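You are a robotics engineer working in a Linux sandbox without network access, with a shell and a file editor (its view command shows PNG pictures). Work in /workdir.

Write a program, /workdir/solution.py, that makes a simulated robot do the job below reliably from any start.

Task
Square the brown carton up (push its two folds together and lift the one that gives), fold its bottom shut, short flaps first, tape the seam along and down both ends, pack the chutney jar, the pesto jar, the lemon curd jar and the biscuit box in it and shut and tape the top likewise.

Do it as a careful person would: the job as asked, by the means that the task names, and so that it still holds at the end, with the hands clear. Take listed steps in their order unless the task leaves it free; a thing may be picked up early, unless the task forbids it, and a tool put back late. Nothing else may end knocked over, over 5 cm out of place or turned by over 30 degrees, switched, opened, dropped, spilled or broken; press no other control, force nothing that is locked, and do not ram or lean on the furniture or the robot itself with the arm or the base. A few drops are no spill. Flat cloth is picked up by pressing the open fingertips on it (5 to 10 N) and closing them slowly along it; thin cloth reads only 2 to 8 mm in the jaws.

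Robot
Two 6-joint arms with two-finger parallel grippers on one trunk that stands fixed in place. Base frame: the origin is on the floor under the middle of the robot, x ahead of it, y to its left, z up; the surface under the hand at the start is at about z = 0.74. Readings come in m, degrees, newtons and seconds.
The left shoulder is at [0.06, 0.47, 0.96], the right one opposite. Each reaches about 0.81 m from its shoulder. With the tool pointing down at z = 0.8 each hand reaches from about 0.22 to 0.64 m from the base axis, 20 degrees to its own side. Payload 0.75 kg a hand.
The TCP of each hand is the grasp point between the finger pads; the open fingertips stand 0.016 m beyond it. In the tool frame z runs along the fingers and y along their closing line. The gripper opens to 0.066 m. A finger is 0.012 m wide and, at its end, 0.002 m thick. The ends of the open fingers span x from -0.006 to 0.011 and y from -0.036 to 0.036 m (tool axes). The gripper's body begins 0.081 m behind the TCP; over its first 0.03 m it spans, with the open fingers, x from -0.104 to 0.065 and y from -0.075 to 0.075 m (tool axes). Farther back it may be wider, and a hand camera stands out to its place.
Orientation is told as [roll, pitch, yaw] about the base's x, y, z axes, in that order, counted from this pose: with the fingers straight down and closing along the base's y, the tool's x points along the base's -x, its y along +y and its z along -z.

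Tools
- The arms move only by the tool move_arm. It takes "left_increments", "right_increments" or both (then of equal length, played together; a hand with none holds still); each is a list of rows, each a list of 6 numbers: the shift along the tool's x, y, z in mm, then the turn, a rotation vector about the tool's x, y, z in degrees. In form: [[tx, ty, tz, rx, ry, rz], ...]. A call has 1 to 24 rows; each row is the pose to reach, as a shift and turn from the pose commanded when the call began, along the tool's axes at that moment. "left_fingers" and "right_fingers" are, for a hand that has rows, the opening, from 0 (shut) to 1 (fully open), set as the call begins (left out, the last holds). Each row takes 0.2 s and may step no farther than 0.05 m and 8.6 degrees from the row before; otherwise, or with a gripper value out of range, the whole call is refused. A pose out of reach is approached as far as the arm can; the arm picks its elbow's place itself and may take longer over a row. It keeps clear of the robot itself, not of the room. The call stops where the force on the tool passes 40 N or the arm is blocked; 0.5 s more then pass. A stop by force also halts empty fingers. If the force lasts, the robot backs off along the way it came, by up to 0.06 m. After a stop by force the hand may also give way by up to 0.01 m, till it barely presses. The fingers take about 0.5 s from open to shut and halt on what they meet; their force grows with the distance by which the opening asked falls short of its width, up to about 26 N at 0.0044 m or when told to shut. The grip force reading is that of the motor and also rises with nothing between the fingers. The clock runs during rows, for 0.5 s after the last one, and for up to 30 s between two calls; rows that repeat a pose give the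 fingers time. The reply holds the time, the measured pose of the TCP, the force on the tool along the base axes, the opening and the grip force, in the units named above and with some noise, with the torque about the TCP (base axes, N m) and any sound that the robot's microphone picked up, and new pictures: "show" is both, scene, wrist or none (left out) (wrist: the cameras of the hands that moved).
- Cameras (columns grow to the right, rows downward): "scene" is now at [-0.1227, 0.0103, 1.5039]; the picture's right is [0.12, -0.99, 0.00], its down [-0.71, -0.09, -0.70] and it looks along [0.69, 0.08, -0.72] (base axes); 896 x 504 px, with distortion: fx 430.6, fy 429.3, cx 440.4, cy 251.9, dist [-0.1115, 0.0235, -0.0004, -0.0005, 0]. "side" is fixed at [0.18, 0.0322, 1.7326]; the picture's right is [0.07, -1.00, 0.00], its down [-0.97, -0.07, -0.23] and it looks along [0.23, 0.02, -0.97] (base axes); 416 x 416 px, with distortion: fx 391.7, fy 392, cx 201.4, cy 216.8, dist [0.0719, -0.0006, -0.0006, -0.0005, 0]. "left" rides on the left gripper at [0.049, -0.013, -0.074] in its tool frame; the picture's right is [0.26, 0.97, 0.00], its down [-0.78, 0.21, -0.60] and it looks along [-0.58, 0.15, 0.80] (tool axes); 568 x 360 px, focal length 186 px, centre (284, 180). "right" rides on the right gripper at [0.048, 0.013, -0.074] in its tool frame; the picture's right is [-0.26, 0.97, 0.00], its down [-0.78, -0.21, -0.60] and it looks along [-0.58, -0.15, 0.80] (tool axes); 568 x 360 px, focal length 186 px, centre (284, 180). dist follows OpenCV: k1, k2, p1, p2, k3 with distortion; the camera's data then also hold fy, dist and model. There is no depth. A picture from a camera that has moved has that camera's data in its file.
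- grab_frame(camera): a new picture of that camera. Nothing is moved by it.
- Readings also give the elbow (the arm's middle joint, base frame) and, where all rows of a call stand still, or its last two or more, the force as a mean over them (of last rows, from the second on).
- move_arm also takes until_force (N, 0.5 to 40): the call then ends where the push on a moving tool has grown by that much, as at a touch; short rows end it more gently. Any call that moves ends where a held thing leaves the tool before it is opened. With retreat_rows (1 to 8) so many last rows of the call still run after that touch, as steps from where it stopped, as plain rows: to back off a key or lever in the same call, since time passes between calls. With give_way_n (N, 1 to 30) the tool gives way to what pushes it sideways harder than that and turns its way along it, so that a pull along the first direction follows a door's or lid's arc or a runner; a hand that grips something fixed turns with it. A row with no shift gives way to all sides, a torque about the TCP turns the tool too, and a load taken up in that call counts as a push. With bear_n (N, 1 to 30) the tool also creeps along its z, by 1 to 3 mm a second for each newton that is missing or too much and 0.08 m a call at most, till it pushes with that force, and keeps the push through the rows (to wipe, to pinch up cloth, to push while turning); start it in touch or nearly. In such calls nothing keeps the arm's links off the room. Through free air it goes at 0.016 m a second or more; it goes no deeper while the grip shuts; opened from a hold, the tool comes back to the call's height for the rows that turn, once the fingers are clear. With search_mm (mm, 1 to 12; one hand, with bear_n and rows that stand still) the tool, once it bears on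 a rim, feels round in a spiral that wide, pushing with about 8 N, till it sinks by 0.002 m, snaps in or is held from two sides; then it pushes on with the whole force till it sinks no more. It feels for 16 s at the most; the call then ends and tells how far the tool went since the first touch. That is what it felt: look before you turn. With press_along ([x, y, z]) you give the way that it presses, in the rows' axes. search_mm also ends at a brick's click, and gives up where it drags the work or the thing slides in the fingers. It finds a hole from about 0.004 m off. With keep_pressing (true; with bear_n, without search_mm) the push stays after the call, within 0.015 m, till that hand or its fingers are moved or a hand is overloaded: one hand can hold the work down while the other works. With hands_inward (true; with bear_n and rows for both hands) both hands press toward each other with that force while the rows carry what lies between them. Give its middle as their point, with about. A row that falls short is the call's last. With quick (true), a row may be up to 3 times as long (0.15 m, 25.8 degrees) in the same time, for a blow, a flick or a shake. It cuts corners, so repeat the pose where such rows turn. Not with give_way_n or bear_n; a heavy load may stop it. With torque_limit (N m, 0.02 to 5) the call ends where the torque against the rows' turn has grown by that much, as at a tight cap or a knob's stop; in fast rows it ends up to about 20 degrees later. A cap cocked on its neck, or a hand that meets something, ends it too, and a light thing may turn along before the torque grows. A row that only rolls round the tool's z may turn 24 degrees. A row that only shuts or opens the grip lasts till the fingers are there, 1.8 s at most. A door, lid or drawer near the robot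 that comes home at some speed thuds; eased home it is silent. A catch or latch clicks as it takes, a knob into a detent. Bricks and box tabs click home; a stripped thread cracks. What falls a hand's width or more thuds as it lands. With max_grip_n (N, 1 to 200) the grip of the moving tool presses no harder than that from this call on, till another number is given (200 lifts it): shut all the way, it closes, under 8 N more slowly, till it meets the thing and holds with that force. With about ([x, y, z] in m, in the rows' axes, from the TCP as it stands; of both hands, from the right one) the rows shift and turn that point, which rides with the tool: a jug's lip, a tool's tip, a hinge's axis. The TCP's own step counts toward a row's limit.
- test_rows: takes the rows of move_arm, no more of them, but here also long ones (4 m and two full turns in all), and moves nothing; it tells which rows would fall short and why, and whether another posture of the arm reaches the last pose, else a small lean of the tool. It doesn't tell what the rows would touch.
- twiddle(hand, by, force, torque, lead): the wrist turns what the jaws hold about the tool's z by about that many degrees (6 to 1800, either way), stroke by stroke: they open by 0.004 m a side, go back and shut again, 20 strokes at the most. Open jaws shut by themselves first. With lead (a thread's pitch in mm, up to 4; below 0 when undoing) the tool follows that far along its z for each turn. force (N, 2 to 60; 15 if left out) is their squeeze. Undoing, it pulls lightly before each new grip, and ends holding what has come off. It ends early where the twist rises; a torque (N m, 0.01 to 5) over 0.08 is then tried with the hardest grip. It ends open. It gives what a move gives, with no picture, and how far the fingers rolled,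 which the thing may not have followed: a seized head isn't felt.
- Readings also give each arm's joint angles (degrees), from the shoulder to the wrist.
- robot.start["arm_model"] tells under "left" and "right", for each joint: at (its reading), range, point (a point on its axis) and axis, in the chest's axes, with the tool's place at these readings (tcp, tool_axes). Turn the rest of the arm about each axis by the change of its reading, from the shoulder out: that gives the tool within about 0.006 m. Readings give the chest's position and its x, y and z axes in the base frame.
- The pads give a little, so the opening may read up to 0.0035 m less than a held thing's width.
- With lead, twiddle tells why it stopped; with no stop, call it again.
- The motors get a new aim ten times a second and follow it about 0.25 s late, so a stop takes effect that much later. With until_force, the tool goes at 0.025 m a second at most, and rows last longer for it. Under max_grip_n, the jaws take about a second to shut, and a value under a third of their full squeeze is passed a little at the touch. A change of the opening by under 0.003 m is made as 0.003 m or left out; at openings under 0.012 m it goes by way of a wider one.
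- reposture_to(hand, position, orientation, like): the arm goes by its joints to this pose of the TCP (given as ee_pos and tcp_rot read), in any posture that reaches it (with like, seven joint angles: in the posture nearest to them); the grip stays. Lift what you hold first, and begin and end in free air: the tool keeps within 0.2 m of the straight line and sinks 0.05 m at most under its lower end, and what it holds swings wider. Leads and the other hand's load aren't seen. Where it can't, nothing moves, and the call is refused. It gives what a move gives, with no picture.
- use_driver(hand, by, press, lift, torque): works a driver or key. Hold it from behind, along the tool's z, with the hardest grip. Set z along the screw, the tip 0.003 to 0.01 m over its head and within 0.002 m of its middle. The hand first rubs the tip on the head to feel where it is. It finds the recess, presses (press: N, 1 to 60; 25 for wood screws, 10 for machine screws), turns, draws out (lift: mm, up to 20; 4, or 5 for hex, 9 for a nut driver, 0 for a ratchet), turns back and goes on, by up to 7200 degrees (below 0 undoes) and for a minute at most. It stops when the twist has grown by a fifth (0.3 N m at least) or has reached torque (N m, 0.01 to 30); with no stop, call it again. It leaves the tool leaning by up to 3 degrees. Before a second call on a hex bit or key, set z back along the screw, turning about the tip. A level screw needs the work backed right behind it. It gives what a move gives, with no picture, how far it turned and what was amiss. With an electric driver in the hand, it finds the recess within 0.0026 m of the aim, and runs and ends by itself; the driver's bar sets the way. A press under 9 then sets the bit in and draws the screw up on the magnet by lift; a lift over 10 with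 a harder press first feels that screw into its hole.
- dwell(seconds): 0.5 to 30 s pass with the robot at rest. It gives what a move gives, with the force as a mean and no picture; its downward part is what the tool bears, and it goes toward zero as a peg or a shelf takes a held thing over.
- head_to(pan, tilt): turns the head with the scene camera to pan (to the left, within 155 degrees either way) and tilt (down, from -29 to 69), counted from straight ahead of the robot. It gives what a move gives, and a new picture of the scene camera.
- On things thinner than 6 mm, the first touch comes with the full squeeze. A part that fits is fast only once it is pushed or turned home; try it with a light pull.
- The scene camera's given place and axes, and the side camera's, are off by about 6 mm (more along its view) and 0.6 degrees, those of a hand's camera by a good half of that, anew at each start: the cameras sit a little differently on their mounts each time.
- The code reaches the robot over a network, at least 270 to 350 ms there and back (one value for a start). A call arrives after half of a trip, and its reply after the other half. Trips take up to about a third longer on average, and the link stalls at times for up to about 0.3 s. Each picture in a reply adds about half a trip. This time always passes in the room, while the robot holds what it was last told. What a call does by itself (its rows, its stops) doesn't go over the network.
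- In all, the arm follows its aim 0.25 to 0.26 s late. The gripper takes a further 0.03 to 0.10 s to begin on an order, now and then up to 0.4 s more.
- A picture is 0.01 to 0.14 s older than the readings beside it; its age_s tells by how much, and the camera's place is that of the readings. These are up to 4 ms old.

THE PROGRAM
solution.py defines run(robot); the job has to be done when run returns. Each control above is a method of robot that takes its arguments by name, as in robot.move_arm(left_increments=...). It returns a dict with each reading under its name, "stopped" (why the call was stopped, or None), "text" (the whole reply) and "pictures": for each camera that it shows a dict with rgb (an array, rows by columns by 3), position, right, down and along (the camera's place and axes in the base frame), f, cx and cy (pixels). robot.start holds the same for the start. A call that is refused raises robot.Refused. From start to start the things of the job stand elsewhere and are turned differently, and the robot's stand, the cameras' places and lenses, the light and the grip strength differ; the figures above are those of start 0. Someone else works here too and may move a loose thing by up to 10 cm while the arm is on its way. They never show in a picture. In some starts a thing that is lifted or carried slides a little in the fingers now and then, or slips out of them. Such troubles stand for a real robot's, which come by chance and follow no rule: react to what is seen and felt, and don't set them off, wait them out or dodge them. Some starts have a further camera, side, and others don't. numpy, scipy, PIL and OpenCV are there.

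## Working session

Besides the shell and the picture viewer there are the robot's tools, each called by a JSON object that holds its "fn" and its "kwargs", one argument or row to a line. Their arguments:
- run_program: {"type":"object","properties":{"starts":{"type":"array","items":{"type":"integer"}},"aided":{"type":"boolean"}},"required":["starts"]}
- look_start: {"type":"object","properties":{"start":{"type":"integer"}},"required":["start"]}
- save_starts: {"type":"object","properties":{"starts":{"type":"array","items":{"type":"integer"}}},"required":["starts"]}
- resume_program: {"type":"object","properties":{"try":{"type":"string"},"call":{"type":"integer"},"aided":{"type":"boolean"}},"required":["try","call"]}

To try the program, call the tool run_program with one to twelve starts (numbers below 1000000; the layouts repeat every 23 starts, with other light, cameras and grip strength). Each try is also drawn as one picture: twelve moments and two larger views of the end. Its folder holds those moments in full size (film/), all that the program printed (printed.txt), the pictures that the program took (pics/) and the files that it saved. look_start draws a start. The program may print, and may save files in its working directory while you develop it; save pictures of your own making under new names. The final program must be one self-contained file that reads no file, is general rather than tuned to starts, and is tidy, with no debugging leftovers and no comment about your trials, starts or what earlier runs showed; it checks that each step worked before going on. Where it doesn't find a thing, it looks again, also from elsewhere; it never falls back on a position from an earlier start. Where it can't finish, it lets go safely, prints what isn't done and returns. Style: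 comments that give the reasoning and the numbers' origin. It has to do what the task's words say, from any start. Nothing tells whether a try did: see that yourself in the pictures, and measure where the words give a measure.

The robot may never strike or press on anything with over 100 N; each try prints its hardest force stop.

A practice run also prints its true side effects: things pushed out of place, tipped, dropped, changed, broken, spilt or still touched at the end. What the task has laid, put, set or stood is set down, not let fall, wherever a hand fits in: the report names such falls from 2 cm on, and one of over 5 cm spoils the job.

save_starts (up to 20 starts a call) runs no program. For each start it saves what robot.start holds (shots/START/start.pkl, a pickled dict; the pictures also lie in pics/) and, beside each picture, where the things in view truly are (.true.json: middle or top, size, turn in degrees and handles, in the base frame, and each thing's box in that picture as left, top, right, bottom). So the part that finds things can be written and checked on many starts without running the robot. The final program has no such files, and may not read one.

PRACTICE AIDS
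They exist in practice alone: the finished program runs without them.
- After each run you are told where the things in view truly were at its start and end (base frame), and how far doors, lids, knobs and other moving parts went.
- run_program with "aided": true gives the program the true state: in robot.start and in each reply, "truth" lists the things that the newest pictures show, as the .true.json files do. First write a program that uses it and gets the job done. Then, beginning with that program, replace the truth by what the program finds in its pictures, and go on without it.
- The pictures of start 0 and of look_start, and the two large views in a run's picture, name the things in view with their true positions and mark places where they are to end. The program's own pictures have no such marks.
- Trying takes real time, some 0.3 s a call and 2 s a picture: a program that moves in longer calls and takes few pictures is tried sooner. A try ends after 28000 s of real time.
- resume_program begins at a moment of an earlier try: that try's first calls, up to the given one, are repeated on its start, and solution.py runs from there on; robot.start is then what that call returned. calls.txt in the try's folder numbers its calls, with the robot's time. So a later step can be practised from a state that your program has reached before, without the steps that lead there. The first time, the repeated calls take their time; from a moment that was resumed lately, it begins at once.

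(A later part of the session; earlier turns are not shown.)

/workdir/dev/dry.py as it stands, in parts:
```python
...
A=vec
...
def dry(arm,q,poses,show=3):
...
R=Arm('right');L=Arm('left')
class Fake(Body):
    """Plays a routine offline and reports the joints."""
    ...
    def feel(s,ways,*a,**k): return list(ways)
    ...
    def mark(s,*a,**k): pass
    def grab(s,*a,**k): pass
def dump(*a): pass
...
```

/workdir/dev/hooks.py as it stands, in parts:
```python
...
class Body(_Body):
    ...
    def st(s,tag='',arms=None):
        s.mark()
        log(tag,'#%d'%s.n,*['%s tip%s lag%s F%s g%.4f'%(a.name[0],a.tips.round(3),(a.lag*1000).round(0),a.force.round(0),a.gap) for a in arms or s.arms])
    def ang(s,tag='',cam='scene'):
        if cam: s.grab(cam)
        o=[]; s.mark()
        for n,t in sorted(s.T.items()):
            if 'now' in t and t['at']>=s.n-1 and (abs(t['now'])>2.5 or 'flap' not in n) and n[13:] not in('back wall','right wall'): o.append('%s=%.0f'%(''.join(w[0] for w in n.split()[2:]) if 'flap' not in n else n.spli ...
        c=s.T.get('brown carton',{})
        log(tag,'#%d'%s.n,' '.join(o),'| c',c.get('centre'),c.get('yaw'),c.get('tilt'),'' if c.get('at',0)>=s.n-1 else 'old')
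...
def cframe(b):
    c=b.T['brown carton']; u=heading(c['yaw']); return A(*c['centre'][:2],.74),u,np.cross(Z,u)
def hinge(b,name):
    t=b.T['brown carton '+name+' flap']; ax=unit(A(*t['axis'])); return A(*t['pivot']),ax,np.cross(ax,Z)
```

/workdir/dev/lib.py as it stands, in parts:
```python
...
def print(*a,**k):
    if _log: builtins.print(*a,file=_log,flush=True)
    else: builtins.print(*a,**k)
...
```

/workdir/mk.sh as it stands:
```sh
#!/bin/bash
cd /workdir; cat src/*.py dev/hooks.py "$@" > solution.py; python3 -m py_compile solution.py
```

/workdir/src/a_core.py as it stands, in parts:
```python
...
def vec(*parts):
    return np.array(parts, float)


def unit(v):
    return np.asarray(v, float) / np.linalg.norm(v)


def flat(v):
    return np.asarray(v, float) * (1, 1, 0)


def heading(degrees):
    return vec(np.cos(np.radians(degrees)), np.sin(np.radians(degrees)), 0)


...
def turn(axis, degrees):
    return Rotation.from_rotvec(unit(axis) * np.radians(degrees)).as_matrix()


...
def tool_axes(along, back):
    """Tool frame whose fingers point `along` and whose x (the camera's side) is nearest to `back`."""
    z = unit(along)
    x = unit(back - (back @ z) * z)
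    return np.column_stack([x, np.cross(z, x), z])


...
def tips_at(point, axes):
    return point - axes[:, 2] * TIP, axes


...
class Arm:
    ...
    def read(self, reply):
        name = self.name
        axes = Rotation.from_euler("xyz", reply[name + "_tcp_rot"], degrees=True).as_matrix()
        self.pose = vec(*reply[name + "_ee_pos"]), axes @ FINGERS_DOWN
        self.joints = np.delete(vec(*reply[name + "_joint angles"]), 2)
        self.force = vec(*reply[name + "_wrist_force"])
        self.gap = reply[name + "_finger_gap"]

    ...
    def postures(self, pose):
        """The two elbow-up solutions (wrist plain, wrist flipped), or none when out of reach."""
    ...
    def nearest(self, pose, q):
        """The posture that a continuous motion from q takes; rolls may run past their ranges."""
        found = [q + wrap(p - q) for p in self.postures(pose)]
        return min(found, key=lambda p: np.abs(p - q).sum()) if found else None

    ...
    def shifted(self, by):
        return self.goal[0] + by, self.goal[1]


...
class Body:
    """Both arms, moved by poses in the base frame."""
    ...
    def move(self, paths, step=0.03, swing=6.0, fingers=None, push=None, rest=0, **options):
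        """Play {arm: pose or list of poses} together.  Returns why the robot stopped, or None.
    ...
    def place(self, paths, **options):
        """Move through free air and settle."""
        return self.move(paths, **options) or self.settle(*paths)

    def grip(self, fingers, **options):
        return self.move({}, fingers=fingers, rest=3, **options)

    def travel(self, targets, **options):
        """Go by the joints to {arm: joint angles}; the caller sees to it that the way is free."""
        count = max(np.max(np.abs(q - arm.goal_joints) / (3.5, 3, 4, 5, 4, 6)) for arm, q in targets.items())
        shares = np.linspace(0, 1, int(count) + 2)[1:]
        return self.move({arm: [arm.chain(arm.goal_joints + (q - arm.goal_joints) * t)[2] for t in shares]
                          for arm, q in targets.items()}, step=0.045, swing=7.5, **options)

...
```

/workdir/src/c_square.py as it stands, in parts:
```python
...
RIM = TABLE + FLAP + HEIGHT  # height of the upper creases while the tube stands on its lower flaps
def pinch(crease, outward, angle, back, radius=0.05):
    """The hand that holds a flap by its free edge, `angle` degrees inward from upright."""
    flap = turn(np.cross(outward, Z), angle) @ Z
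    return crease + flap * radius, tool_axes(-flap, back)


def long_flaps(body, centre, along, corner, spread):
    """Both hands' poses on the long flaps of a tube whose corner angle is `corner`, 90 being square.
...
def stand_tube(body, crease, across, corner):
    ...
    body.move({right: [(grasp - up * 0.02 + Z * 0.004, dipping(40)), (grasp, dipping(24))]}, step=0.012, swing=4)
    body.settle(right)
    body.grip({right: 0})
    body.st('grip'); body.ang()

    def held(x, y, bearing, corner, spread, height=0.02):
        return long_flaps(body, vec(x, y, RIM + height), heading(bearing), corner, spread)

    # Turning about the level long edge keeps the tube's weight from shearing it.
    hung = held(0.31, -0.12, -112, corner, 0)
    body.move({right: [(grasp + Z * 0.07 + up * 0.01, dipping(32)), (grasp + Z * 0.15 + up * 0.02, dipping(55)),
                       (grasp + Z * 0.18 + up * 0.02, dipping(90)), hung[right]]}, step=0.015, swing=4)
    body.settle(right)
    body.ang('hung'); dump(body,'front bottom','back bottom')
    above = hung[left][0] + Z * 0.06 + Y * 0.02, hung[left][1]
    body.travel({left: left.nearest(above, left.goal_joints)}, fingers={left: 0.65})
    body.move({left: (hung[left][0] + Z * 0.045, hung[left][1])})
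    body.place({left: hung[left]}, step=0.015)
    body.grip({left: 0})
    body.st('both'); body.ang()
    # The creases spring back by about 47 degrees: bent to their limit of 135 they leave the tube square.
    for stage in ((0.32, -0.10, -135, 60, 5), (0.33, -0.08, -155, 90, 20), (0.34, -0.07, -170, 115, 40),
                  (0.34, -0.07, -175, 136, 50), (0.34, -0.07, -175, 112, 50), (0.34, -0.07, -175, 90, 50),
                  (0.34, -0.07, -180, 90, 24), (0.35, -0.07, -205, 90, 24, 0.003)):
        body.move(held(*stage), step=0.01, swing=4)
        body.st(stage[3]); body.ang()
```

```bash
cd /workdir && ./L | tail -42; python3 dev/mont.py last scene 1.1 4 330,130,670,440 16:28
```

```text
46 #42 l tip[0.353 0.024 0.742] lag[ 1. -6.  3.] F[-9. 15.  6.] g0.0000 r tip[ 0.454 -0.27   0.855] lag[ 4. -5.  1.] F[ 1. -2. -5.] g0.0000
 #43 lw=44 | c [0.38, -0.074, 0.743] -72.0 1 
50 #44 l tip[ 0.368 -0.007  0.744] lag[-3. -4.  2.] F[-6. 10.  6.] g0.0000 r tip[ 0.463 -0.291  0.862] lag[ 3. -5.  1.] F[ 1. -2. -4.] g0.0000
 #45 lw=50 | c [0.394, -0.104, 0.743] -72.0 0 
62 #46 l tip[ 0.376 -0.025  0.745] lag[-4. -4.  0.] F[-0.  3.  8.] g0.0000 r tip[ 0.462 -0.286  0.881] lag[ 2. -5. -0.] F[ 1. -2. -4.] g0.0000
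 #47 lw=62 | c [0.404, -0.123, 0.745] -72.0 2 
78 #48 l tip[ 0.379 -0.035  0.746] lag[-3. -3.  0.] F[-0.  3.  6.] g0.0000 r tip[ 0.449 -0.255  0.894] lag[ 4. -8.  2.] F[ 1. -2. -4.] g0.0000
 #49 lw=82 | c [0.406, -0.134, 0.745] -72.0 1 
62 #50 l tip[ 0.381 -0.027  0.745] lag[1. 1. 0.] F[-0.  1. -3.] g0.0000 r tip[ 0.469 -0.279  0.881] lag[ 4. -7. -0.] F[-5. -4.  3.] g0.0000
 #51 lw=66 | c [0.406, -0.125, 0.744] -73.0 1 
48 #52 l tip[ 0.385 -0.001  0.745] lag[-1. -2.  1.] F[-1.  3. -4.] g0.0000 r tip[ 0.482 -0.287  0.86 ] lag[ 4. -6. -0.] F[-7. -4.  3.] g0.0000
 #53 lw=50 | c [0.406, -0.099, 0.743] -75.0 1 
32 #54 l tip[0.379 0.017 0.743] lag[-2. -2.  2.] F[ 2. -2. -6.] g0.0000 r tip[ 0.487 -0.295  0.827] lag[ 1. -4. -0.] F[-6. -4.  4.] g0.0000
 #55 lw=32 | c [0.402, -0.08, 0.742] -73.0 0 
squared #58 lw=29 | c [0.402, -0.081, 0.742] -73.0 0 
grip #64 l tip[0.338 0.063 1.001] lag[-1.  1. -5.] F[ 1. -1. -3.] g0.0000 r tip[ 0.364 -0.255  0.81 ] lag[-0.  3.  1.] F[2. 1. 1.] g0.0034
 #65 baB=-11 lw=7 | c [0.395, -0.071, 0.759] -75.0 9 
hung #69 lw=33 | c [0.278, -0.06, 0.869] -109.0 88 
     brown carton back bottom flap {'centre': [0.316, -0.203, 0.965], 'handles': [[0.305, -0.232, 0.995]], 'axis': [-0.33, -0.94, 0.03], 'pivot': [0.317, -0.205, 0.927], 'now': 0.6}
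     brown carton front bottom flap {'centre': [0.277, -0.057, 0.958], 'handles': [[0.287, -0.025, 0.987]], 'axis': [0.33, 0.94, -0.03], 'pivot': [0.277, -0.058, 0.92], 'now': 0.2}
both #74 l tip[ 0.313 -0.012  0.992] lag[  2.   3. -23.] F[-1.  2. 38.] g0.0000 r tip[ 0.32  -0.218  0.973] lag[-7.  5. -4.] F[ 1. -2. -6.] g0.0025
 #75 frB=12 leB=-8 lw=35 | c [0.291, -0.066, 0.867] -111.0 84 
60 #76 l tip[ 0.325 -0.004  0.994] lag[  2.   5. -25.] F[  4. -11.  27.] g0.0000 r tip[ 0.326 -0.189  0.97 ] lag[ 1.  1. -1.] F[-5. -4. -2.] g0.0025
 #77 frB=12 leB=-4 lw=60 | c [0.266, -0.041, 0.874] -129.0 93 
90 #78 l tip[0.344 0.015 0.995] lag[-14.  -0. -28.] F[ 7. -7. 25.] g0.0000 r tip[ 0.349 -0.167  0.977] lag[ -0.   1. -10.] F[-0. -4. 18.] g0.0040
 #79 baB=-14 baT=-3 frB=12 lw=70 riT=3 | c [0.267, -0.019, 0.883] -138.0 94 
115 #80 l tip[0.351 0.02  0.989] lag[-17.  -1. -27.] F[ 8. -6. 22.] g0.0000 r tip[ 0.368 -0.159  0.973] lag[ -0.   2. -12.] F[ 2. -1.  8.] g0.0053
 #81 baB=-34 baT=-3 frB=23 leB=-4 lw=73 riT=6 | c [0.263, -0.009, 0.884] -137.0 93 
136 #82 l tip[0.341 0.019 0.956] lag[-21. -12.   0.] F[ 3.  7. 10.] g0.0000 r tip[ 0.39  -0.154  0.968] lag[ -9.   9. -11.] F[ -1. -10.  16.] g0.0036
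 #83 baB=-49 frB=38 frT=6 leB=-7 lw=76 | c [0.275, 0.001, 0.889] -139.0 94 
112 #84 l tip[0.343 0.03  0.945] lag[-0. -3. 11.] F[-5.  6. -0.] g0.0000 r tip[ 0.359 -0.167  0.96 ] lag[-3.  2. -3.] F[ 3.  1. -0.] g0.0025
 #85 baB=-25 frB=12 frT=3 leB=-7 lw=40 | c [0.381, 0.012, 0.893] -153.0 114 
90 #86 l tip[0.371 0.037 0.947] lag[ 0. -3. 10.] F[-6.  4. -0.] g0.0000 r tip[ 0.337 -0.175  0.958] lag[-7.  3. -1.] F[10.  2.  0.] g0.0025
 #87 baB=-27 frB=12 frT=3 leB=-7 lw=38 riT=3 | c [0.379, -0.002, 0.891] -157.0 112 
90 #88 l tip[0.379 0.019 0.958] lag[ 1. -0.  8.] F[-5.  7. -2.] g0.0000 r tip[ 0.323 -0.159  0.969] lag[-3.  1. -3.] F[-4. -3. -1.] g0.0027
 #89 baB=-13 frB=11 leB=-6 lw=44 riT=3 | c [0.383, -0.003, 0.882] -167.0 103 
90 #90 l tip[ 0.425 -0.005  0.942] lag[-1. -2.  7.] F[-12.  11.  -3.] g0.0000 r tip[ 0.296 -0.139  0.963] lag[ -1.  -3. -13.] F[ 1.  2. 11.] g0.0025
 #91 baB=-18 frB=11 leB=-6 lw=42 | c [0.421, -0.025, 0.881] 167.0 101 
     brown carton back bottom flap {'centre': [0.296, -0.131, 0.961], 'handles': [[0.266, -0.139, 0.992]], 'axis': [-0.96, 0.23, 0.18], 'pivot': [0.294, -0.111, 0.928], 'now': -18.2}
     brown carton front bottom flap {'centre': [0.43, -0.053, 0.964], 'handles': [[0.463, -0.072, 0.985]], 'axis': [0.96, -0.23, -0.18], 'pivot': [0.427, -0.037, 0.929], 'now': 10.9}
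     brown carton left bottom flap {'centre': [0.463, -0.11, 0.942], 'handles': [[0.447, -0.131, 0.97]], 'axis': [-0.88, -0.47, 0.0], 'pivot': [0.457, -0.097, 0.907], 'now': -5.8}
     brown carton right bottom flap {'centre': [0.268, -0.058, 0.98], 'handles': [[0.293, -0.054, 1.009]], 'axis': [0.88, 0.47, 0.0], 'pivot': [0.264, -0.049, 0.944], 'now': 0.0}
/workdir/runs/050_start0 11 (1496, 1023)
```

View /workdir/v/m.png

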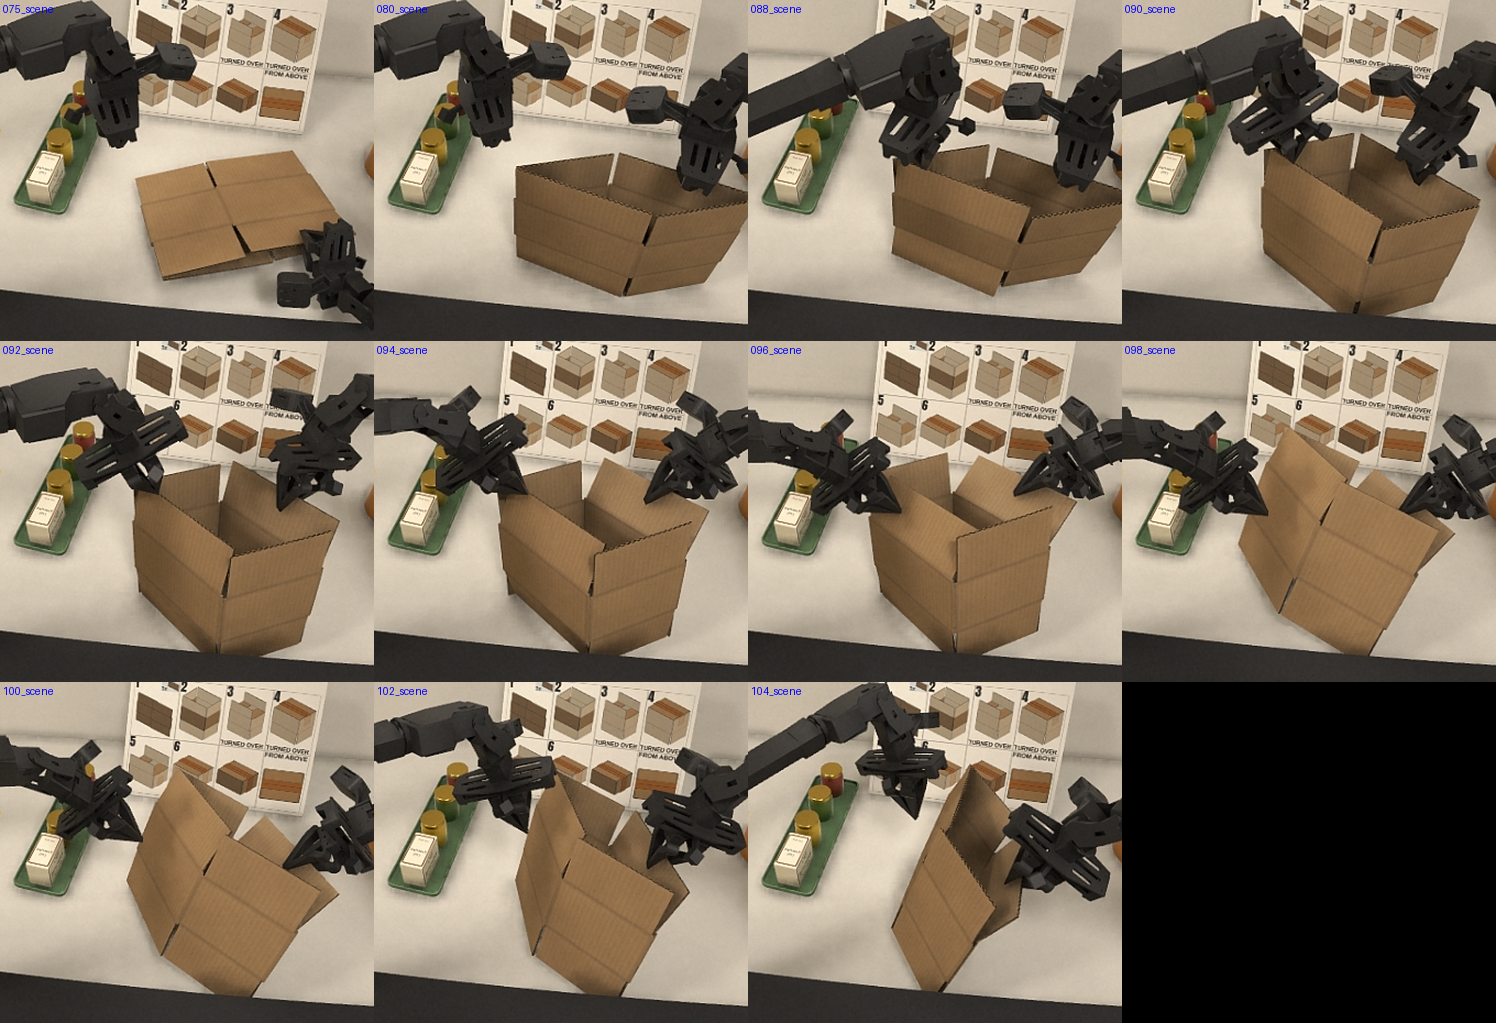

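```bash
cd /workdir && python3 - <<'E'
s=open('/workdir/src/c_square.py').read()
old=s[s.index("    body.ang('hung')"):]
new='''    body.ang('hung')


def bend_square(body, crease, along):
    """The left hand takes the other long flap, at `crease`, and both bend the hanging tube square."""
    left, right = body.arms
    point, axes = pinch(crease - along * 0.04, np.cross(along, Z), 0, along)
    body.travel({left: left.nearest((point + Z * 0.06 + Y * 0.02, axes), left.goal_joints)}, fingers={left: 0.65})
    body.place({left: (point + Z * 0.045, axes)})
    body.move({left: (point, axes)}, step=0.015)
    body.grip({left: 0})
    body.st('both'); body.ang()
    # The creases spring back by about 47 degrees: bent to their limit of 135 they leave the tube square.
    for x, y, bearing, corner, spread, height in (
            (0.32, -0.10, -135, 60, 5, 0.02), (0.33, -0.08, -155, 90, 20, 0.02), (0.34, -0.07, -170, 115, 40, 0.02),
            (0.34, -0.07, -175, 136, 50, 0.02), (0.34, -0.07, -175, 112, 50, 0.02), (0.34, -0.07, -175, 90, 50, 0.02),
            (0.34, -0.07, -180, 90, 24, 0.02), (0.35, -0.07, -205, 90, 24, 0.003)):
        body.move(long_flaps(body, vec(x, y, RIM + height), heading(bearing), corner, spread), step=0.01, swing=4)
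        body.st(corner); body.ang()
'''
s=s.replace(old,new)
old=s[s.index("    def held(x, y"):s.index("    # Turning about the level")]
s=s.replace(old,'').replace("hung = held(0.31, -0.12, -112, corner, 0)","hung = long_flaps(body, vec(0.31, -0.12, RIM + 0.02), heading(-112), corner, 0)")
open('/workdir/src/c_square.py','w').write(s)
E
cat > dev/p1r.py <<'E'
def run(robot):
    b=Body(robot,resume=("050",69)); L,R=b.arms
    o,u,v=cframe(b); p,ax,_=hinge(b,'front bottom')
    bend_square(b,p,u); dump(b,'bottom'); b.grab('side')
E
./mk.sh dev/p1r.py
```

```text
(no output)
```

{"fn": "resume_program", "kwargs": {
  "try": "050_start0",
  "call": 69,
  "aided": true
}}

```text
start 0: the program ran to its end; ended at 124 s after 24 calls; force stops 0; side effects: carton back bottom is still touched; carton front bottom is still touched; picture: runs/051_start0/film.png
truly, at the start (base frame, m): brown carton middle [0.358, 0.006, 0.742], turned -72.0 degrees; chutney jar middle [0.684, 0.192, 0.778], turned 73.0 degrees; brown carton inside top [0.316, -0.008, 0.818], turned -72.0 degrees; pesto jar middle [0.605, 0.204, 0.778], turned 82.0 degrees; lemon curd jar middle [0.526, 0.217, 0.778], turned 91.0 degrees; biscuit box middle [0.447, 0.229, 0.774], turned 81.0 degrees; brown carton back bottom flap middle [0.319, -0.164, 0.751], turned to 0.0 degrees (shut 90.0, open 0.0); brown carton back wall middle [0.404, -0.137, 0.751], turned to 178.0 degrees (shut 90.0, open 0.0); brown carton front bottom flap middle [0.274, -0.021, 0.742], turned to 0.0 degrees (shut 90.0, open 0.0); brown carton left bottom flap middle [0.27, 0.004, 0.748], turned to 0.0 degrees (shut 90.0, open 0.0); brown carton left wall middle [0.351, 0.03, 0.748], turned to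 2.0 degrees (shut 90.0, open 0.0); brown carton back top flap middle [0.488, -0.11, 0.751], turned to 0.0 degrees (shut 90.0, open 0.0); brown carton front top flap middle [0.443, 0.033, 0.742], turned to 0.0 degrees (shut 90.0, open 0.0); brown carton left top flap middle [0.432, 0.055, 0.748], turned to 0.0 degrees (shut 90.0, open 0.0); pantry tray middle [0.558, 0.212, 0.746], turned 81.0 degrees
truly, at the end (base frame, m): brown carton middle [0.39, 0.006, 0.866], turned 156.0 degrees; chutney jar middle [0.684, 0.192, 0.778], turned 73.0 degrees; brown carton inside top [0.359, -0.064, 0.911], turned 156.0 degrees; pesto jar middle [0.605, 0.204, 0.778], turned 82.0 degrees; lemon curd jar middle [0.526, 0.217, 0.778], turned 91.0 degrees; biscuit box middle [0.447, 0.229, 0.774], turned 81.0 degrees; brown carton back bottom flap middle [0.301, -0.138, 0.952], turned to -24.3 degrees (shut 90.0, open 0.0); brown carton front bottom flap middle [0.396, 0.019, 0.952], turned to -22.8 degrees (shut 90.0, open 0.0); brown carton back wall middle [0.308, -0.124, 0.866], turned to 98.7 degrees (shut 90.0, open 0.0); brown carton left bottom flap middle [0.443, -0.101, 0.951], turned to -1.4 degrees (shut 90.0, open 0.0); brown carton right bottom flap middle [0.256, -0.017, 0.951], turned to 0.0 degrees (shut 90.0, open 0.0); brown carton left wall middle [0.442, -0.101, 0.866], turned to 81.3 degrees (shut 90.0, open 0.0); brown carton right wall middle [0.256, -0.017, 0.866], turned to 81.3 degrees (shut 90.0, open 0.0); brown carton front top flap middle [0.39, 0.005, 0.778], turned to 2.4 degrees (shut 90.0, open 0.0); brown carton back top flap middle [0.307, -0.126, 0.778], turned to -3.7 degrees (shut 90.0, open 0.0); brown carton left top flap middle [0.443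, -0.101, 0.782], turned to -1.1 degrees (shut 90.0, open 0.0)
truly, parts that move: brown carton back bottom flap turns from 90 (shut) to 0 (open) degrees: 0 at the start, -37.1 to 1.8 on the way, -24.3 at the end; brown carton back wall turns from 90 (shut) to 0 (open) degrees: 178 at the start, 51 to 178 on the way, 98.7 at the end; brown carton front bottom flap turns from 90 (shut) to 0 (open) degrees: 0 at the start, -49.9 to 2 on the way, -22.8 at the end; brown carton left bottom flap turns from 90 (shut) to 0 (open) degrees: 0 at the start, -2.1 to 0 on the way, -1.4 at the end; brown carton left wall turns from 90 (shut) to 0 (open) degrees: 2 at the start, 2 to 129 on the way, 81.3 at the end; brown carton back top flap turns from 90 (shut) to 0 (open) degrees: 0 at the start, -3.7 to 1.7 on the way, -3.7 at the end; brown carton front top flap turns from 90 (shut) to 0 (open) degrees: 0 at the start, 0 to 2.4 on the way, 2.4 at the end; brown carton left top flap turns from 90 (shut) to 0 (open) degrees: 0 at the start, -1.2 to 0 on the way, -1.1 at the end
```

```bash
cd /workdir && ./L | tail -42; python3 dev/mont.py last scene 1.1 4 330,130,670,440 1:9
```

```text
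/workdir/runs/051_start0/ 03:09
both #75 l tip[ 0.29  -0.021  0.954] lag[0. 1. 0.] F[ 4. -7.  0.] g0.0025 r tip[ 0.313 -0.211  0.973] lag[-0. -2. -4.] F[-0.  1. -2.] g0.0025
 #76 lw=34 | c [0.28, -0.058, 0.87] -110.0 87 
60 #77 l tip[0.33  0.003 0.964] lag[-4.  0.  5.] F[  9. -18.  -0.] g0.0027 r tip[ 0.325 -0.185  0.971] lag[ 3. -4. -2.] F[-5. -2. -2.] g0.0025
 #78 frB=-7 lw=50 | c [0.302, -0.022, 0.88] -133.0 94 
90 #79 l tip[0.335 0.018 0.964] lag[-6. -3.  3.] F[  8. -10.  -0.] g0.0034 r tip[ 0.347 -0.167  0.967] lag[ 1. -0.  0.] F[-1.  1.  2.] g0.0027
 #80 baB=-12 frB=-16 lw=76 | c [0.303, -0.001, 0.878] -151.0 93 
115 #81 l tip[0.341 0.025 0.958] lag[-8. -5.  3.] F[ 6. -3.  1.] g0.0036 r tip[ 0.37  -0.164  0.961] lag[-3.  7.  0.] F[ 6. -1.  2.] g0.0034
 #82 baB=-28 frB=-36 lw=102 | c [0.305, 0.004, 0.877] -168.0 94 
136 #83 l tip[0.322 0.009 0.955] lag[-3. -2.  2.] F[-2.  5.  3.] g0.0036 r tip[ 0.391 -0.157  0.956] lag[-10.  12.   1.] F[ 2. -4.  6.] g0.0036
 #84 baB=-35 frB=-48 lw=129 | c [0.285, -0.011, 0.878] -175.0 96 
112 #85 l tip[0.347 0.029 0.954] lag[-4. -2.  3.] F[-7.  8. -0.] g0.0034 r tip[ 0.363 -0.17   0.956] lag[-6.  6.  1.] F[ 8.  1. -0.] g0.0036
 #86 baB=-37 frB=-48 lw=105 | c [0.311, 0.008, 0.877] -175.0 94 
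90 #87 l tip[0.374 0.036 0.955] lag[-3. -2.  2.] F[-6.  4. -1.] g0.0032 r tip[ 0.33  -0.173  0.955] lag[-1.  1.  2.] F[ 6.  4. -2.] g0.0034
 #88 baB=-37 frB=-50 lw=81 | c [0.337, 0.014, 0.88] -175.0 95 
90 #89 l tip[0.385 0.022 0.966] lag[-5. -3.  0.] F[-7.  9. -2.] g0.0025 r tip[ 0.321 -0.16   0.965] lag[-1.  1.  1.] F[-4. -4. -3.] g0.0025
 #90 baB=-19 frB=-26 lw=82 | c [0.349, 0.014, 0.881] -180.0 93 
90 #91 l tip[ 0.43  -0.001  0.949] lag[-6. -6. -0.] F[-11.  13.  -2.] g0.0025 r tip[ 0.297 -0.144  0.956] lag[-3.  2. -7.] F[ 3. -0.  8.] g0.0025
 #92 baB=-24 baT=-4 frB=-23 lw=81 | c [0.39, 0.006, 0.866] 156.0 90 
     brown carton back bottom flap {'centre': [0.301, -0.138, 0.952], 'handles': [[0.267, -0.136, 0.979]], 'axis': [-0.91, 0.41, 0.0], 'pivot': [0.308, -0.124, 0.917], 'now': -24.3}
     brown carton front bottom flap {'centre': [0.396, 0.019, 0.952], 'handles': [[0.43, 0.017, 0.98]], 'axis': [0.91, -0.41, 0.0], 'pivot': [0.39, 0.006, 0.917], 'now': -22.8}
     brown carton left bottom flap {'centre': [0.443, -0.101, 0.951], 'handles': [[0.43, -0.122, 0.981]], 'axis': [-0.54, -0.84, 0.0], 'pivot': [0.442, -0.101, 0.913], 'now': -1.4}
     brown carton right bottom flap {'centre': [0.256, -0.017, 0.951], 'handles': [[0.269, 0.003, 0.981]], 'axis': [0.54, 0.84, 0.0], 'pivot': [0.256, -0.017, 0.913], 'now': 0.0}
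/workdir/runs/051_start0 8 (1496, 682)
```

View /workdir/v/m.png

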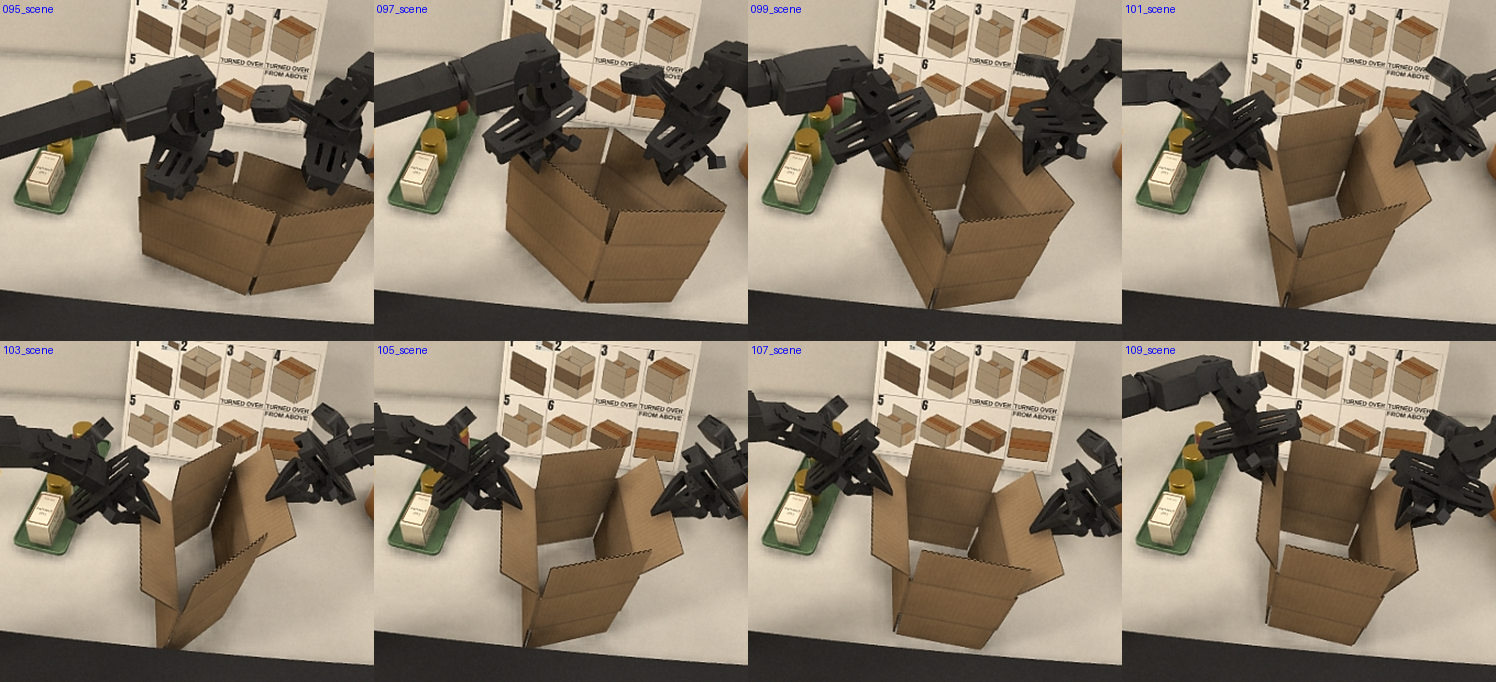

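```bash
cd /workdir
python3 - <<'E'
s=open('/workdir/src/c_square.py').read()
old=s[s.index("            (0.32, -0.10, -135, 60, 5, 0.02)"):]
new='''            (0.32, -0.10, -135, 60, 5, 0.02), (0.33, -0.08, -155, 90, 20, 0.02), (0.34, -0.07, -170, 115, 40, 0.02),
            (0.34, -0.07, -175, 148, 55, 0.02), (0.34, -0.07, -175, 122, 60, 0.02), (0.34, -0.07, -175, 102, 60, 0.02),
            (0.34, -0.07, -180, 102, 28, 0.02), (0.35, -0.07, -205, 102, 28, 0.014)):
        body.move(long_flaps(body, vec(x, y, RIM + height), heading(bearing), corner, spread), step=0.01, swing=4)
        body.st(corner); body.ang()
    body.feel({left: -Z, right: -Z}, 0.02, lag=0.002, step=0.003)
    body.st('down'); body.ang()
    body.grip({left: 0.7, right: 0.7})
    body.move({arm: arm.shifted(-arm.goal[1][:, 2] * 0.06) for arm in body.arms})
    body.ang('free')
'''
s=s.replace(old,new)
open('/workdir/src/c_square.py','w').write(s)
E
cat > src/d_flaps.py <<'E'


# ----------------------------------------------------------------------------
# Folding the flaps.  A flap is given by the middle of its crease and the direction out of the box.
# ----------------------------------------------------------------------------
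OPENING = 0.066


def on_flap(crease, outward, angle, radius):
    """A point of a flap that stands `angle` degrees inward from upright."""
    return crease + turn(np.cross(outward, Z), angle) @ Z * radius


def outer_tip(point, outward, lean, back, opening):
    """The hand whose outer fingertip is at `point`; it leans `lean` degrees toward the box's middle."""
    swing = turn(np.cross(outward, Z), lean)
    return tips_at(point - swing @ outward * opening * OPENING / 2, tool_axes(swing @ -Z, back))


def fold_short(body, arm, crease, outward, back, stands, deepest):
    """Break a short flap's crease in a pinch, then roll off it and bend it on with one fingertip.

    A push on the upright flap would only shove or shear the light carton.
    """
    point, axes = pinch(crease, outward, stands, back)
    body.move({arm: (point + Z * 0.05, axes)}, fingers={arm: 0.8})
    body.place({arm: (point, axes)}, step=0.015)
    body.grip({arm: 0})
    body.st('pinched',[arm]); body.ang()
    body.move({arm: [pinch(crease, outward, angle, back) for angle in np.linspace(stands, 50, 7)[1:]]}, step=0.01, swing=4)
    body.st('bent',[arm]); body.ang()

    def tip(angle, lean, opening):
        return outer_tip(on_flap(crease, outward, angle, 0.046), outward, lean, back, opening)

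    body.move({arm: tip(48, 45, 1)}, fingers={arm: 1}, step=0.013, rest=1)
    body.st('open',[arm]); body.ang()
    body.move({arm: [tip(50, 25, 1), tip(56, 5, 1), tip(70, -10, 1)]}, step=0.012, swing=5)
    body.st(70,[arm]); body.ang()
    body.move({arm: tip(82, -15, 0.5)}, fingers={arm: 0.5}, step=0.008)
    body.move({arm: [tip(angle, -22, 0.5) for angle in np.linspace(82, deepest, 4)[1:]]}, step=0.01, rest=1)
    body.st(deepest,[arm]); body.ang()
    body.move({arm: [tip(angle, -15, 0.5) for angle in (95, 75, 55)]}, step=0.015)
    body.move({arm: arm.shifted(Z * 0.09)})
    body.ang('left')
E
cat >> dev/hooks.py <<'E'
def flap(b,name):
    """crease middle, outward direction, angle of a flap from the truth, the tube standing."""
    t=b.T['brown carton '+name+' flap']; p=A(*t['pivot']); ax=unit(flat(A(*t['axis'])))
    return p,np.cross(Z,ax),t['now']
def park(b,arm):
    b.travel({arm:arm.nearest((A(.3,-arm.sign*.27,1.08),tool_axes(-Z,arm.goal[1][:,0])),arm.goal_joints)})
E
cat > dev/t.py <<'E'
exec(open('/workdir/dev/dry.py').read())
a=heading(155); s=np.cross(Z,a); M=A(.35,-.07,.913)
b=Fake((45,49,34,23,88,21),(52,-4,116,8,44,72))
for back in (s,-s):
  print('back',back)
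  for o in (a,-a):
    b=Fake((45,49,34,23,88,21),R.postures((M+o*.1+Z*.1,tool_axes(-Z,back)))[0])
    try: fold_short(b,R,M+o*.1,o,back,0,115)
    except Failed as e: print(e)
    print()
E
python3 dev/t.py | cut -c1-110
```

```text
back [-0.423 -0.906  0.   ]
r    66    27    71    -0    83     1 [ 0.259 -0.028  0.947] room 37 q5 83 step 2 rad 0.49 low 0.947 
r    44    38    69    46    94   -26 [ 0.283 -0.039  0.935] room 32 q5 83 step 3 rad 0.49 low 0.907 
r    42    40    66    41    94   -27 [ 0.311 -0.052  0.92 ] room 30 q5 94 step 2 rad 0.52 low 0.895 
r    61    27    73   -10    79    -2 [ 0.328 -0.06   0.934] room 32 q5 79 step 5 rad 0.49 low 0.899 
r    65    28    75   -15    78     3 [ 0.315 -0.054  0.924] room 42 q5 78 step 2 rad 0.49 low 0.914 
r    69    30    78   -23    75    10 [ 0.311 -0.052  0.9  ] room 40 q5 75 step 4 rad 0.49 low 0.886 
r    66    27    72   -15    81     3 [ 0.308 -0.05   0.944] room 41 q5 75 step 4 rad 0.49 low 0.895 
r    66    27    55   -15    98    -1 [ 0.308 -0.05   1.034] room 28 q5 86 step 7 rad 0.49 low 0.964 

r    43    35    56     0    89   -22 [ 0.441 -0.112  0.947] room 30 q5 89 step 3 rad 0.52 low 0.947 
r    65    31    81   -52    76    17 [ 0.417 -0.101  0.935] room 36 q5 75 step 3 rad 0.49 low 0.907 
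r    67    31    81   -47    76    17 [ 0.389 -0.088  0.92 ] room 39 q5 76 step 2 rad 0.49 low 0.895 
r    47    32    64    10    87   -19 [ 0.372 -0.08   0.934] room 38 q5 75 step 5 rad 0.49 low 0.899 
r    44    35    62    14    88   -22 [ 0.385 -0.086  0.924] room 35 q5 87 step 2 rad 0.51 low 0.914 
r    41    39    61    20    89   -26 [ 0.389 -0.088  0.9  ] room 31 q5 89 step 3 rad 0.53 low 0.886 
r    43    36    57    14    92   -22 [ 0.392 -0.09   0.944] room 32 q5 87 step 3 rad 0.52 low 0.895 
r    43    39    34    15   112   -17 [ 0.392 -0.09   1.034] room 14 q5 98 step 11 rad 0.52 low 0.964 

back [ 0.423  0.906 -0.   ]
the right arm cannot reach [ 0.259 -0.028  1.013]

r    43    35    56     0    89   158 [ 0.441 -0.112  0.947] room 17 q5 89 step 3 rad 0.52 low 0.947 
the right arm cannot reach [ 0.421 -0.103  0.958]
```

```bash
cd /workdir && cat > dev/p2.py <<'E'
def run(robot):
    b=Body(robot,resume=("050",69)); L,R=b.arms
    o,u,v=cframe(b); p,ax,_=hinge(b,'front bottom')
    bend_square(b,p,u); park(b,L); b.ang('S0'); dump(b,'bottom')
    for n in ('right bottom','left bottom'):
        p,o,now=flap(b,n); s=np.cross(Z,o); s=s*np.sign(-s[1])
        b.move({R:(A(*R.goal[0][:2],1.03),R.goal[1])})
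        fold_short(b,R,p,o,s,now,115)
    b.mark('shorts')
E
./mk.sh dev/p2.py
```

```text
(no output)
```

{"fn": "resume_program", "kwargs": {
  "try": "050_start0",
  "call": 69,
  "aided": true
}}

```text
start 0: the program crashed; ended at 132 s after 29 calls; force stops 0; side effects: none; picture: runs/052_start0/film.png
truly, at the start (base frame, m): brown carton middle [0.358, 0.006, 0.742], turned -72.0 degrees; chutney jar middle [0.684, 0.192, 0.778], turned 73.0 degrees; brown carton inside top [0.316, -0.008, 0.818], turned -72.0 degrees; pesto jar middle [0.605, 0.204, 0.778], turned 82.0 degrees; lemon curd jar middle [0.526, 0.217, 0.778], turned 91.0 degrees; biscuit box middle [0.447, 0.229, 0.774], turned 81.0 degrees; brown carton back bottom flap middle [0.319, -0.164, 0.751], turned to 0.0 degrees (shut 90.0, open 0.0); brown carton back wall middle [0.404, -0.137, 0.751], turned to 178.0 degrees (shut 90.0, open 0.0); brown carton front bottom flap middle [0.274, -0.021, 0.742], turned to 0.0 degrees (shut 90.0, open 0.0); brown carton left bottom flap middle [0.27, 0.004, 0.748], turned to 0.0 degrees (shut 90.0, open 0.0); brown carton left wall middle [0.351, 0.03, 0.748], turned to 2.0 degrees (shut 90.0, open 0.0); brown carton back top flap middle [0.488, -0.11, 0.751], turned to 0.0 degrees (shut 90.0, open 0.0); brown carton front top flap middle [0.443, 0.033, 0.742], turned to 0.0 degrees (shut 90.0, open 0.0); brown carton left top flap middle [0.432, 0.055, 0.748], turned to 0.0 degrees (shut 90.0, open 0.0); pantry tray middle [0.558, 0.212, 0.746], turned 81.0 degrees
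truly, at the end (base frame, m): brown carton middle [0.387, 0.009, 0.866], turned 156.0 degrees; chutney jar middle [0.684, 0.192, 0.778], turned 73.0 degrees; brown carton inside top [0.356, -0.061, 0.911], turned 156.0 degrees; pesto jar middle [0.605, 0.204, 0.778], turned 82.0 degrees; lemon curd jar middle [0.526, 0.217, 0.778], turned 91.0 degrees; biscuit box middle [0.447, 0.229, 0.774], turned 81.0 degrees; brown carton back bottom flap middle [0.317, -0.145, 0.952], turned to -24.8 degrees (shut 90.0, open 0.0); brown carton front bottom flap middle [0.395, 0.026, 0.951], turned to -29.0 degrees (shut 90.0, open 0.0); brown carton back wall middle [0.324, -0.131, 0.866], turned to 90.4 degrees (shut 90.0, open 0.0); brown carton left bottom flap middle [0.449, -0.103, 0.951], turned to -1.4 degrees (shut 90.0, open 0.0); brown carton right bottom flap middle [0.263, -0.019, 0.951], turned to 0.0 degrees (shut 90.0, open 0.0); brown carton left wall middle [0.448, -0.102, 0.866], turned to 89.6 degrees (shut 90.0, open 0.0); brown carton right wall middle [0.263, -0.019, 0.866], turned to 89.6 degrees (shut 90.0, open 0.0); brown carton front top flap middle [0.388, 0.01, 0.778], turned to -0.8 degrees (shut 90.0, open 0.0); brown carton back top flap middle [0.324, -0.13, 0.778], turned to 1.2 degrees (shut 90.0, open 0.0); brown carton left top flap middle [0.449, -0.103, 0.782], turned to -1.1 degrees (shut 90.0, open 0.0)
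truly, parts that move: brown carton back bottom flap turns from 90 (shut) to 0 (open) degrees: 0 at the start, -48.8 to 0.6 on the way, -24.8 at the end; brown carton back wall turns from 90 (shut) to 0 (open) degrees: 178 at the start, 45 to 178 on the way, 90.4 at the end; brown carton front bottom flap turns from 90 (shut) to 0 (open) degrees: 0 at the start, -58.3 to 2 on the way, -29 at the end; brown carton left bottom flap turns from 90 (shut) to 0 (open) degrees: 0 at the start, -2.1 to 0 on the way, -1.4 at the end; brown carton left wall turns from 90 (shut) to 0 (open) degrees: 2 at the start, 2 to 135 on the way, 89.6 at the end; brown carton back top flap turns from 90 (shut) to 0 (open) degrees: 0 at the start, -0.3 to 4.7 on the way, 1.2 at the end; brown carton front top flap turns from 90 (shut) to 0 (open) degrees: 0 at the start, -0.9 to 0.7 on the way, -0.8 at the end; brown carton left top flap turns from 90 (shut) to 0 (open) degrees: 0 at the start, -1.2 to 0 on the way, -1.1 at the end
Traceback (most recent call last):
  File "solution.py", line 565, in run
    bend_square(b,p,u); park(b,L); b.ang('S0'); dump(b,'bottom')
    ~~~~~~~~~~~^^^^^^^
  File "solution.py", line 446, in bend_square
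    body.move({arm: arm.shifted(-arm.goal[1][:, 2] * 0.06) for arm in body.arms})
    ~~~~~~~~~^^^^^^^^^^^^^^^^^^^^^^^^^^^^^^^^^^^^^^^^^^^^^^^^^^^^^^^^^^^^^^^^^^^^
  File "solution.py", line 233, in move
    return self.send({arm: poses + poses[-1:] * rest for arm, poses in rows.items()}, fingers, **options)
           ~~~~~~~~~^^^^^^^^^^^^^^^^^^^^^^^^^^^^^^^^^^^^^^^^^^^^^^^^^^^^^^^^^^^^^^^^^^^^^^^^^^^^^^^^^^^^^
  File "solution.py", line 244, in send
    reply = self.call("move_arm", **arguments)
  File "solution.py", line 520, in call
    r=_Body.call(s,name,**k); s.n+=1; s.note(r)
  File "solution.py", line 199, in call
    reply = getattr(self.robot, name)(**arguments)
Refused: row 1 steps farther than a row can; nothing moved
```

```bash
cd /workdir && ./L | tail -52; python3 dev/mont.py last scene 1.1 4 330,130,670,440 11:23
```

```text
/workdir/runs/052_start0/ 03:11
both #75 l tip[ 0.29  -0.021  0.954] lag[ 0.  1. -0.] F[  5. -11.   1.] g0.0025 r tip[ 0.314 -0.211  0.973] lag[-0. -2. -4.] F[-0.  1. -2.] g0.0025
 #76 lw=33 | c [0.281, -0.058, 0.87] -110.0 87 
60 #77 l tip[0.33  0.002 0.965] lag[-4.  1.  4.] F[  9. -17.   0.] g0.0027 r tip[ 0.326 -0.185  0.971] lag[ 1. -4. -2.] F[-5. -3. -3.] g0.0025
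 #78 frB=-6 lw=50 | c [0.303, -0.022, 0.88] -133.0 93 
90 #79 l tip[0.335 0.018 0.964] lag[-5. -2.  3.] F[  8. -11.  -0.] g0.0034 r tip[ 0.347 -0.167  0.966] lag[ 2. -0.  1.] F[-0.  2.  2.] g0.0027
 #80 baB=-12 frB=-16 lw=76 | c [0.303, -0.001, 0.878] -151.0 93 
115 #81 l tip[0.34  0.025 0.957] lag[-7. -5.  4.] F[ 6. -4.  0.] g0.0036 r tip[ 0.37  -0.163  0.961] lag[-3.  7. -0.] F[ 5. -1.  2.] g0.0034
 #82 baB=-28 frB=-35 lw=102 | c [0.305, 0.004, 0.876] -168.0 93 
148 #83 l tip[0.321 0.003 0.95 ] lag[-10.  -8.   5.] F[-3. 13.  5.] g0.0038 r tip[ 0.406 -0.154  0.955] lag[-16.  21.  -0.] F[  0. -13.  10.] g0.0036
 #84 baB=-40 frB=-52 lw=135 | c [0.285, -0.021, 0.874] -173.0 94 
122 #85 l tip[0.332 0.023 0.95 ] lag[0. 0. 2.] F[ 2. -0. -1.] g0.0032 r tip[ 0.38  -0.169  0.955] lag[-11.   9.  -3.] F[10.  0.  1.] g0.0032
 #86 baB=-48 baT=4 frB=-58 lw=121 | c [0.299, -0.002, 0.876] -177.0 94 
102 #87 l tip[0.359 0.037 0.952] lag[-4. -2.  0.] F[-6.  6.  2.] g0.0032 r tip[ 0.353 -0.178  0.955] lag[-8.  6. -3.] F[8. 0. 2.] g0.0032
 #88 baB=-49 baT=5 frB=-58 lw=98 | c [0.326, 0.011, 0.879] -177.0 94 
102 #89 l tip[0.37  0.022 0.965] lag[-5. -3.  0.] F[-7. 10. -2.] g0.0025 r tip[ 0.338 -0.163  0.964] lag[-2.  4.  1.] F[-4. -5. -3.] g0.0027
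 #90 baB=-23 frB=-29 lw=97 | c [0.336, 0.014, 0.88] 178.0 93 
102 #91 l tip[0.418 0.007 0.958] lag[-8. -6.  1.] F[-10.  11.  -4.] g0.0023 r tip[ 0.31  -0.152  0.958] lag[-1.  3.  1.] F[5. 3. 1.] g0.0025
 #92 baB=-26 frB=-28 lw=95 | c [0.381, 0.011, 0.874] 154.0 91 
down #95 l tip[0.422 0.007 0.952] lag[-12.  -7.  -2.] F[12. -7. 11.] g0.0025 r tip[ 0.308 -0.151  0.957] lag[-0.  2. -1.] F[-1. -2.  1.] g0.0025
 #96 baB=-28 frB=-29 lw=92 | c [0.383, 0.01, 0.869] 155.0 90 Traceback (most recent call last):
  File "/workdir/dev/mont.py", line 20, in <module>
    w=max(i.width for i in ims);h=max(i.height for i in ims)
ValueError: max() iterable argument is empty
```

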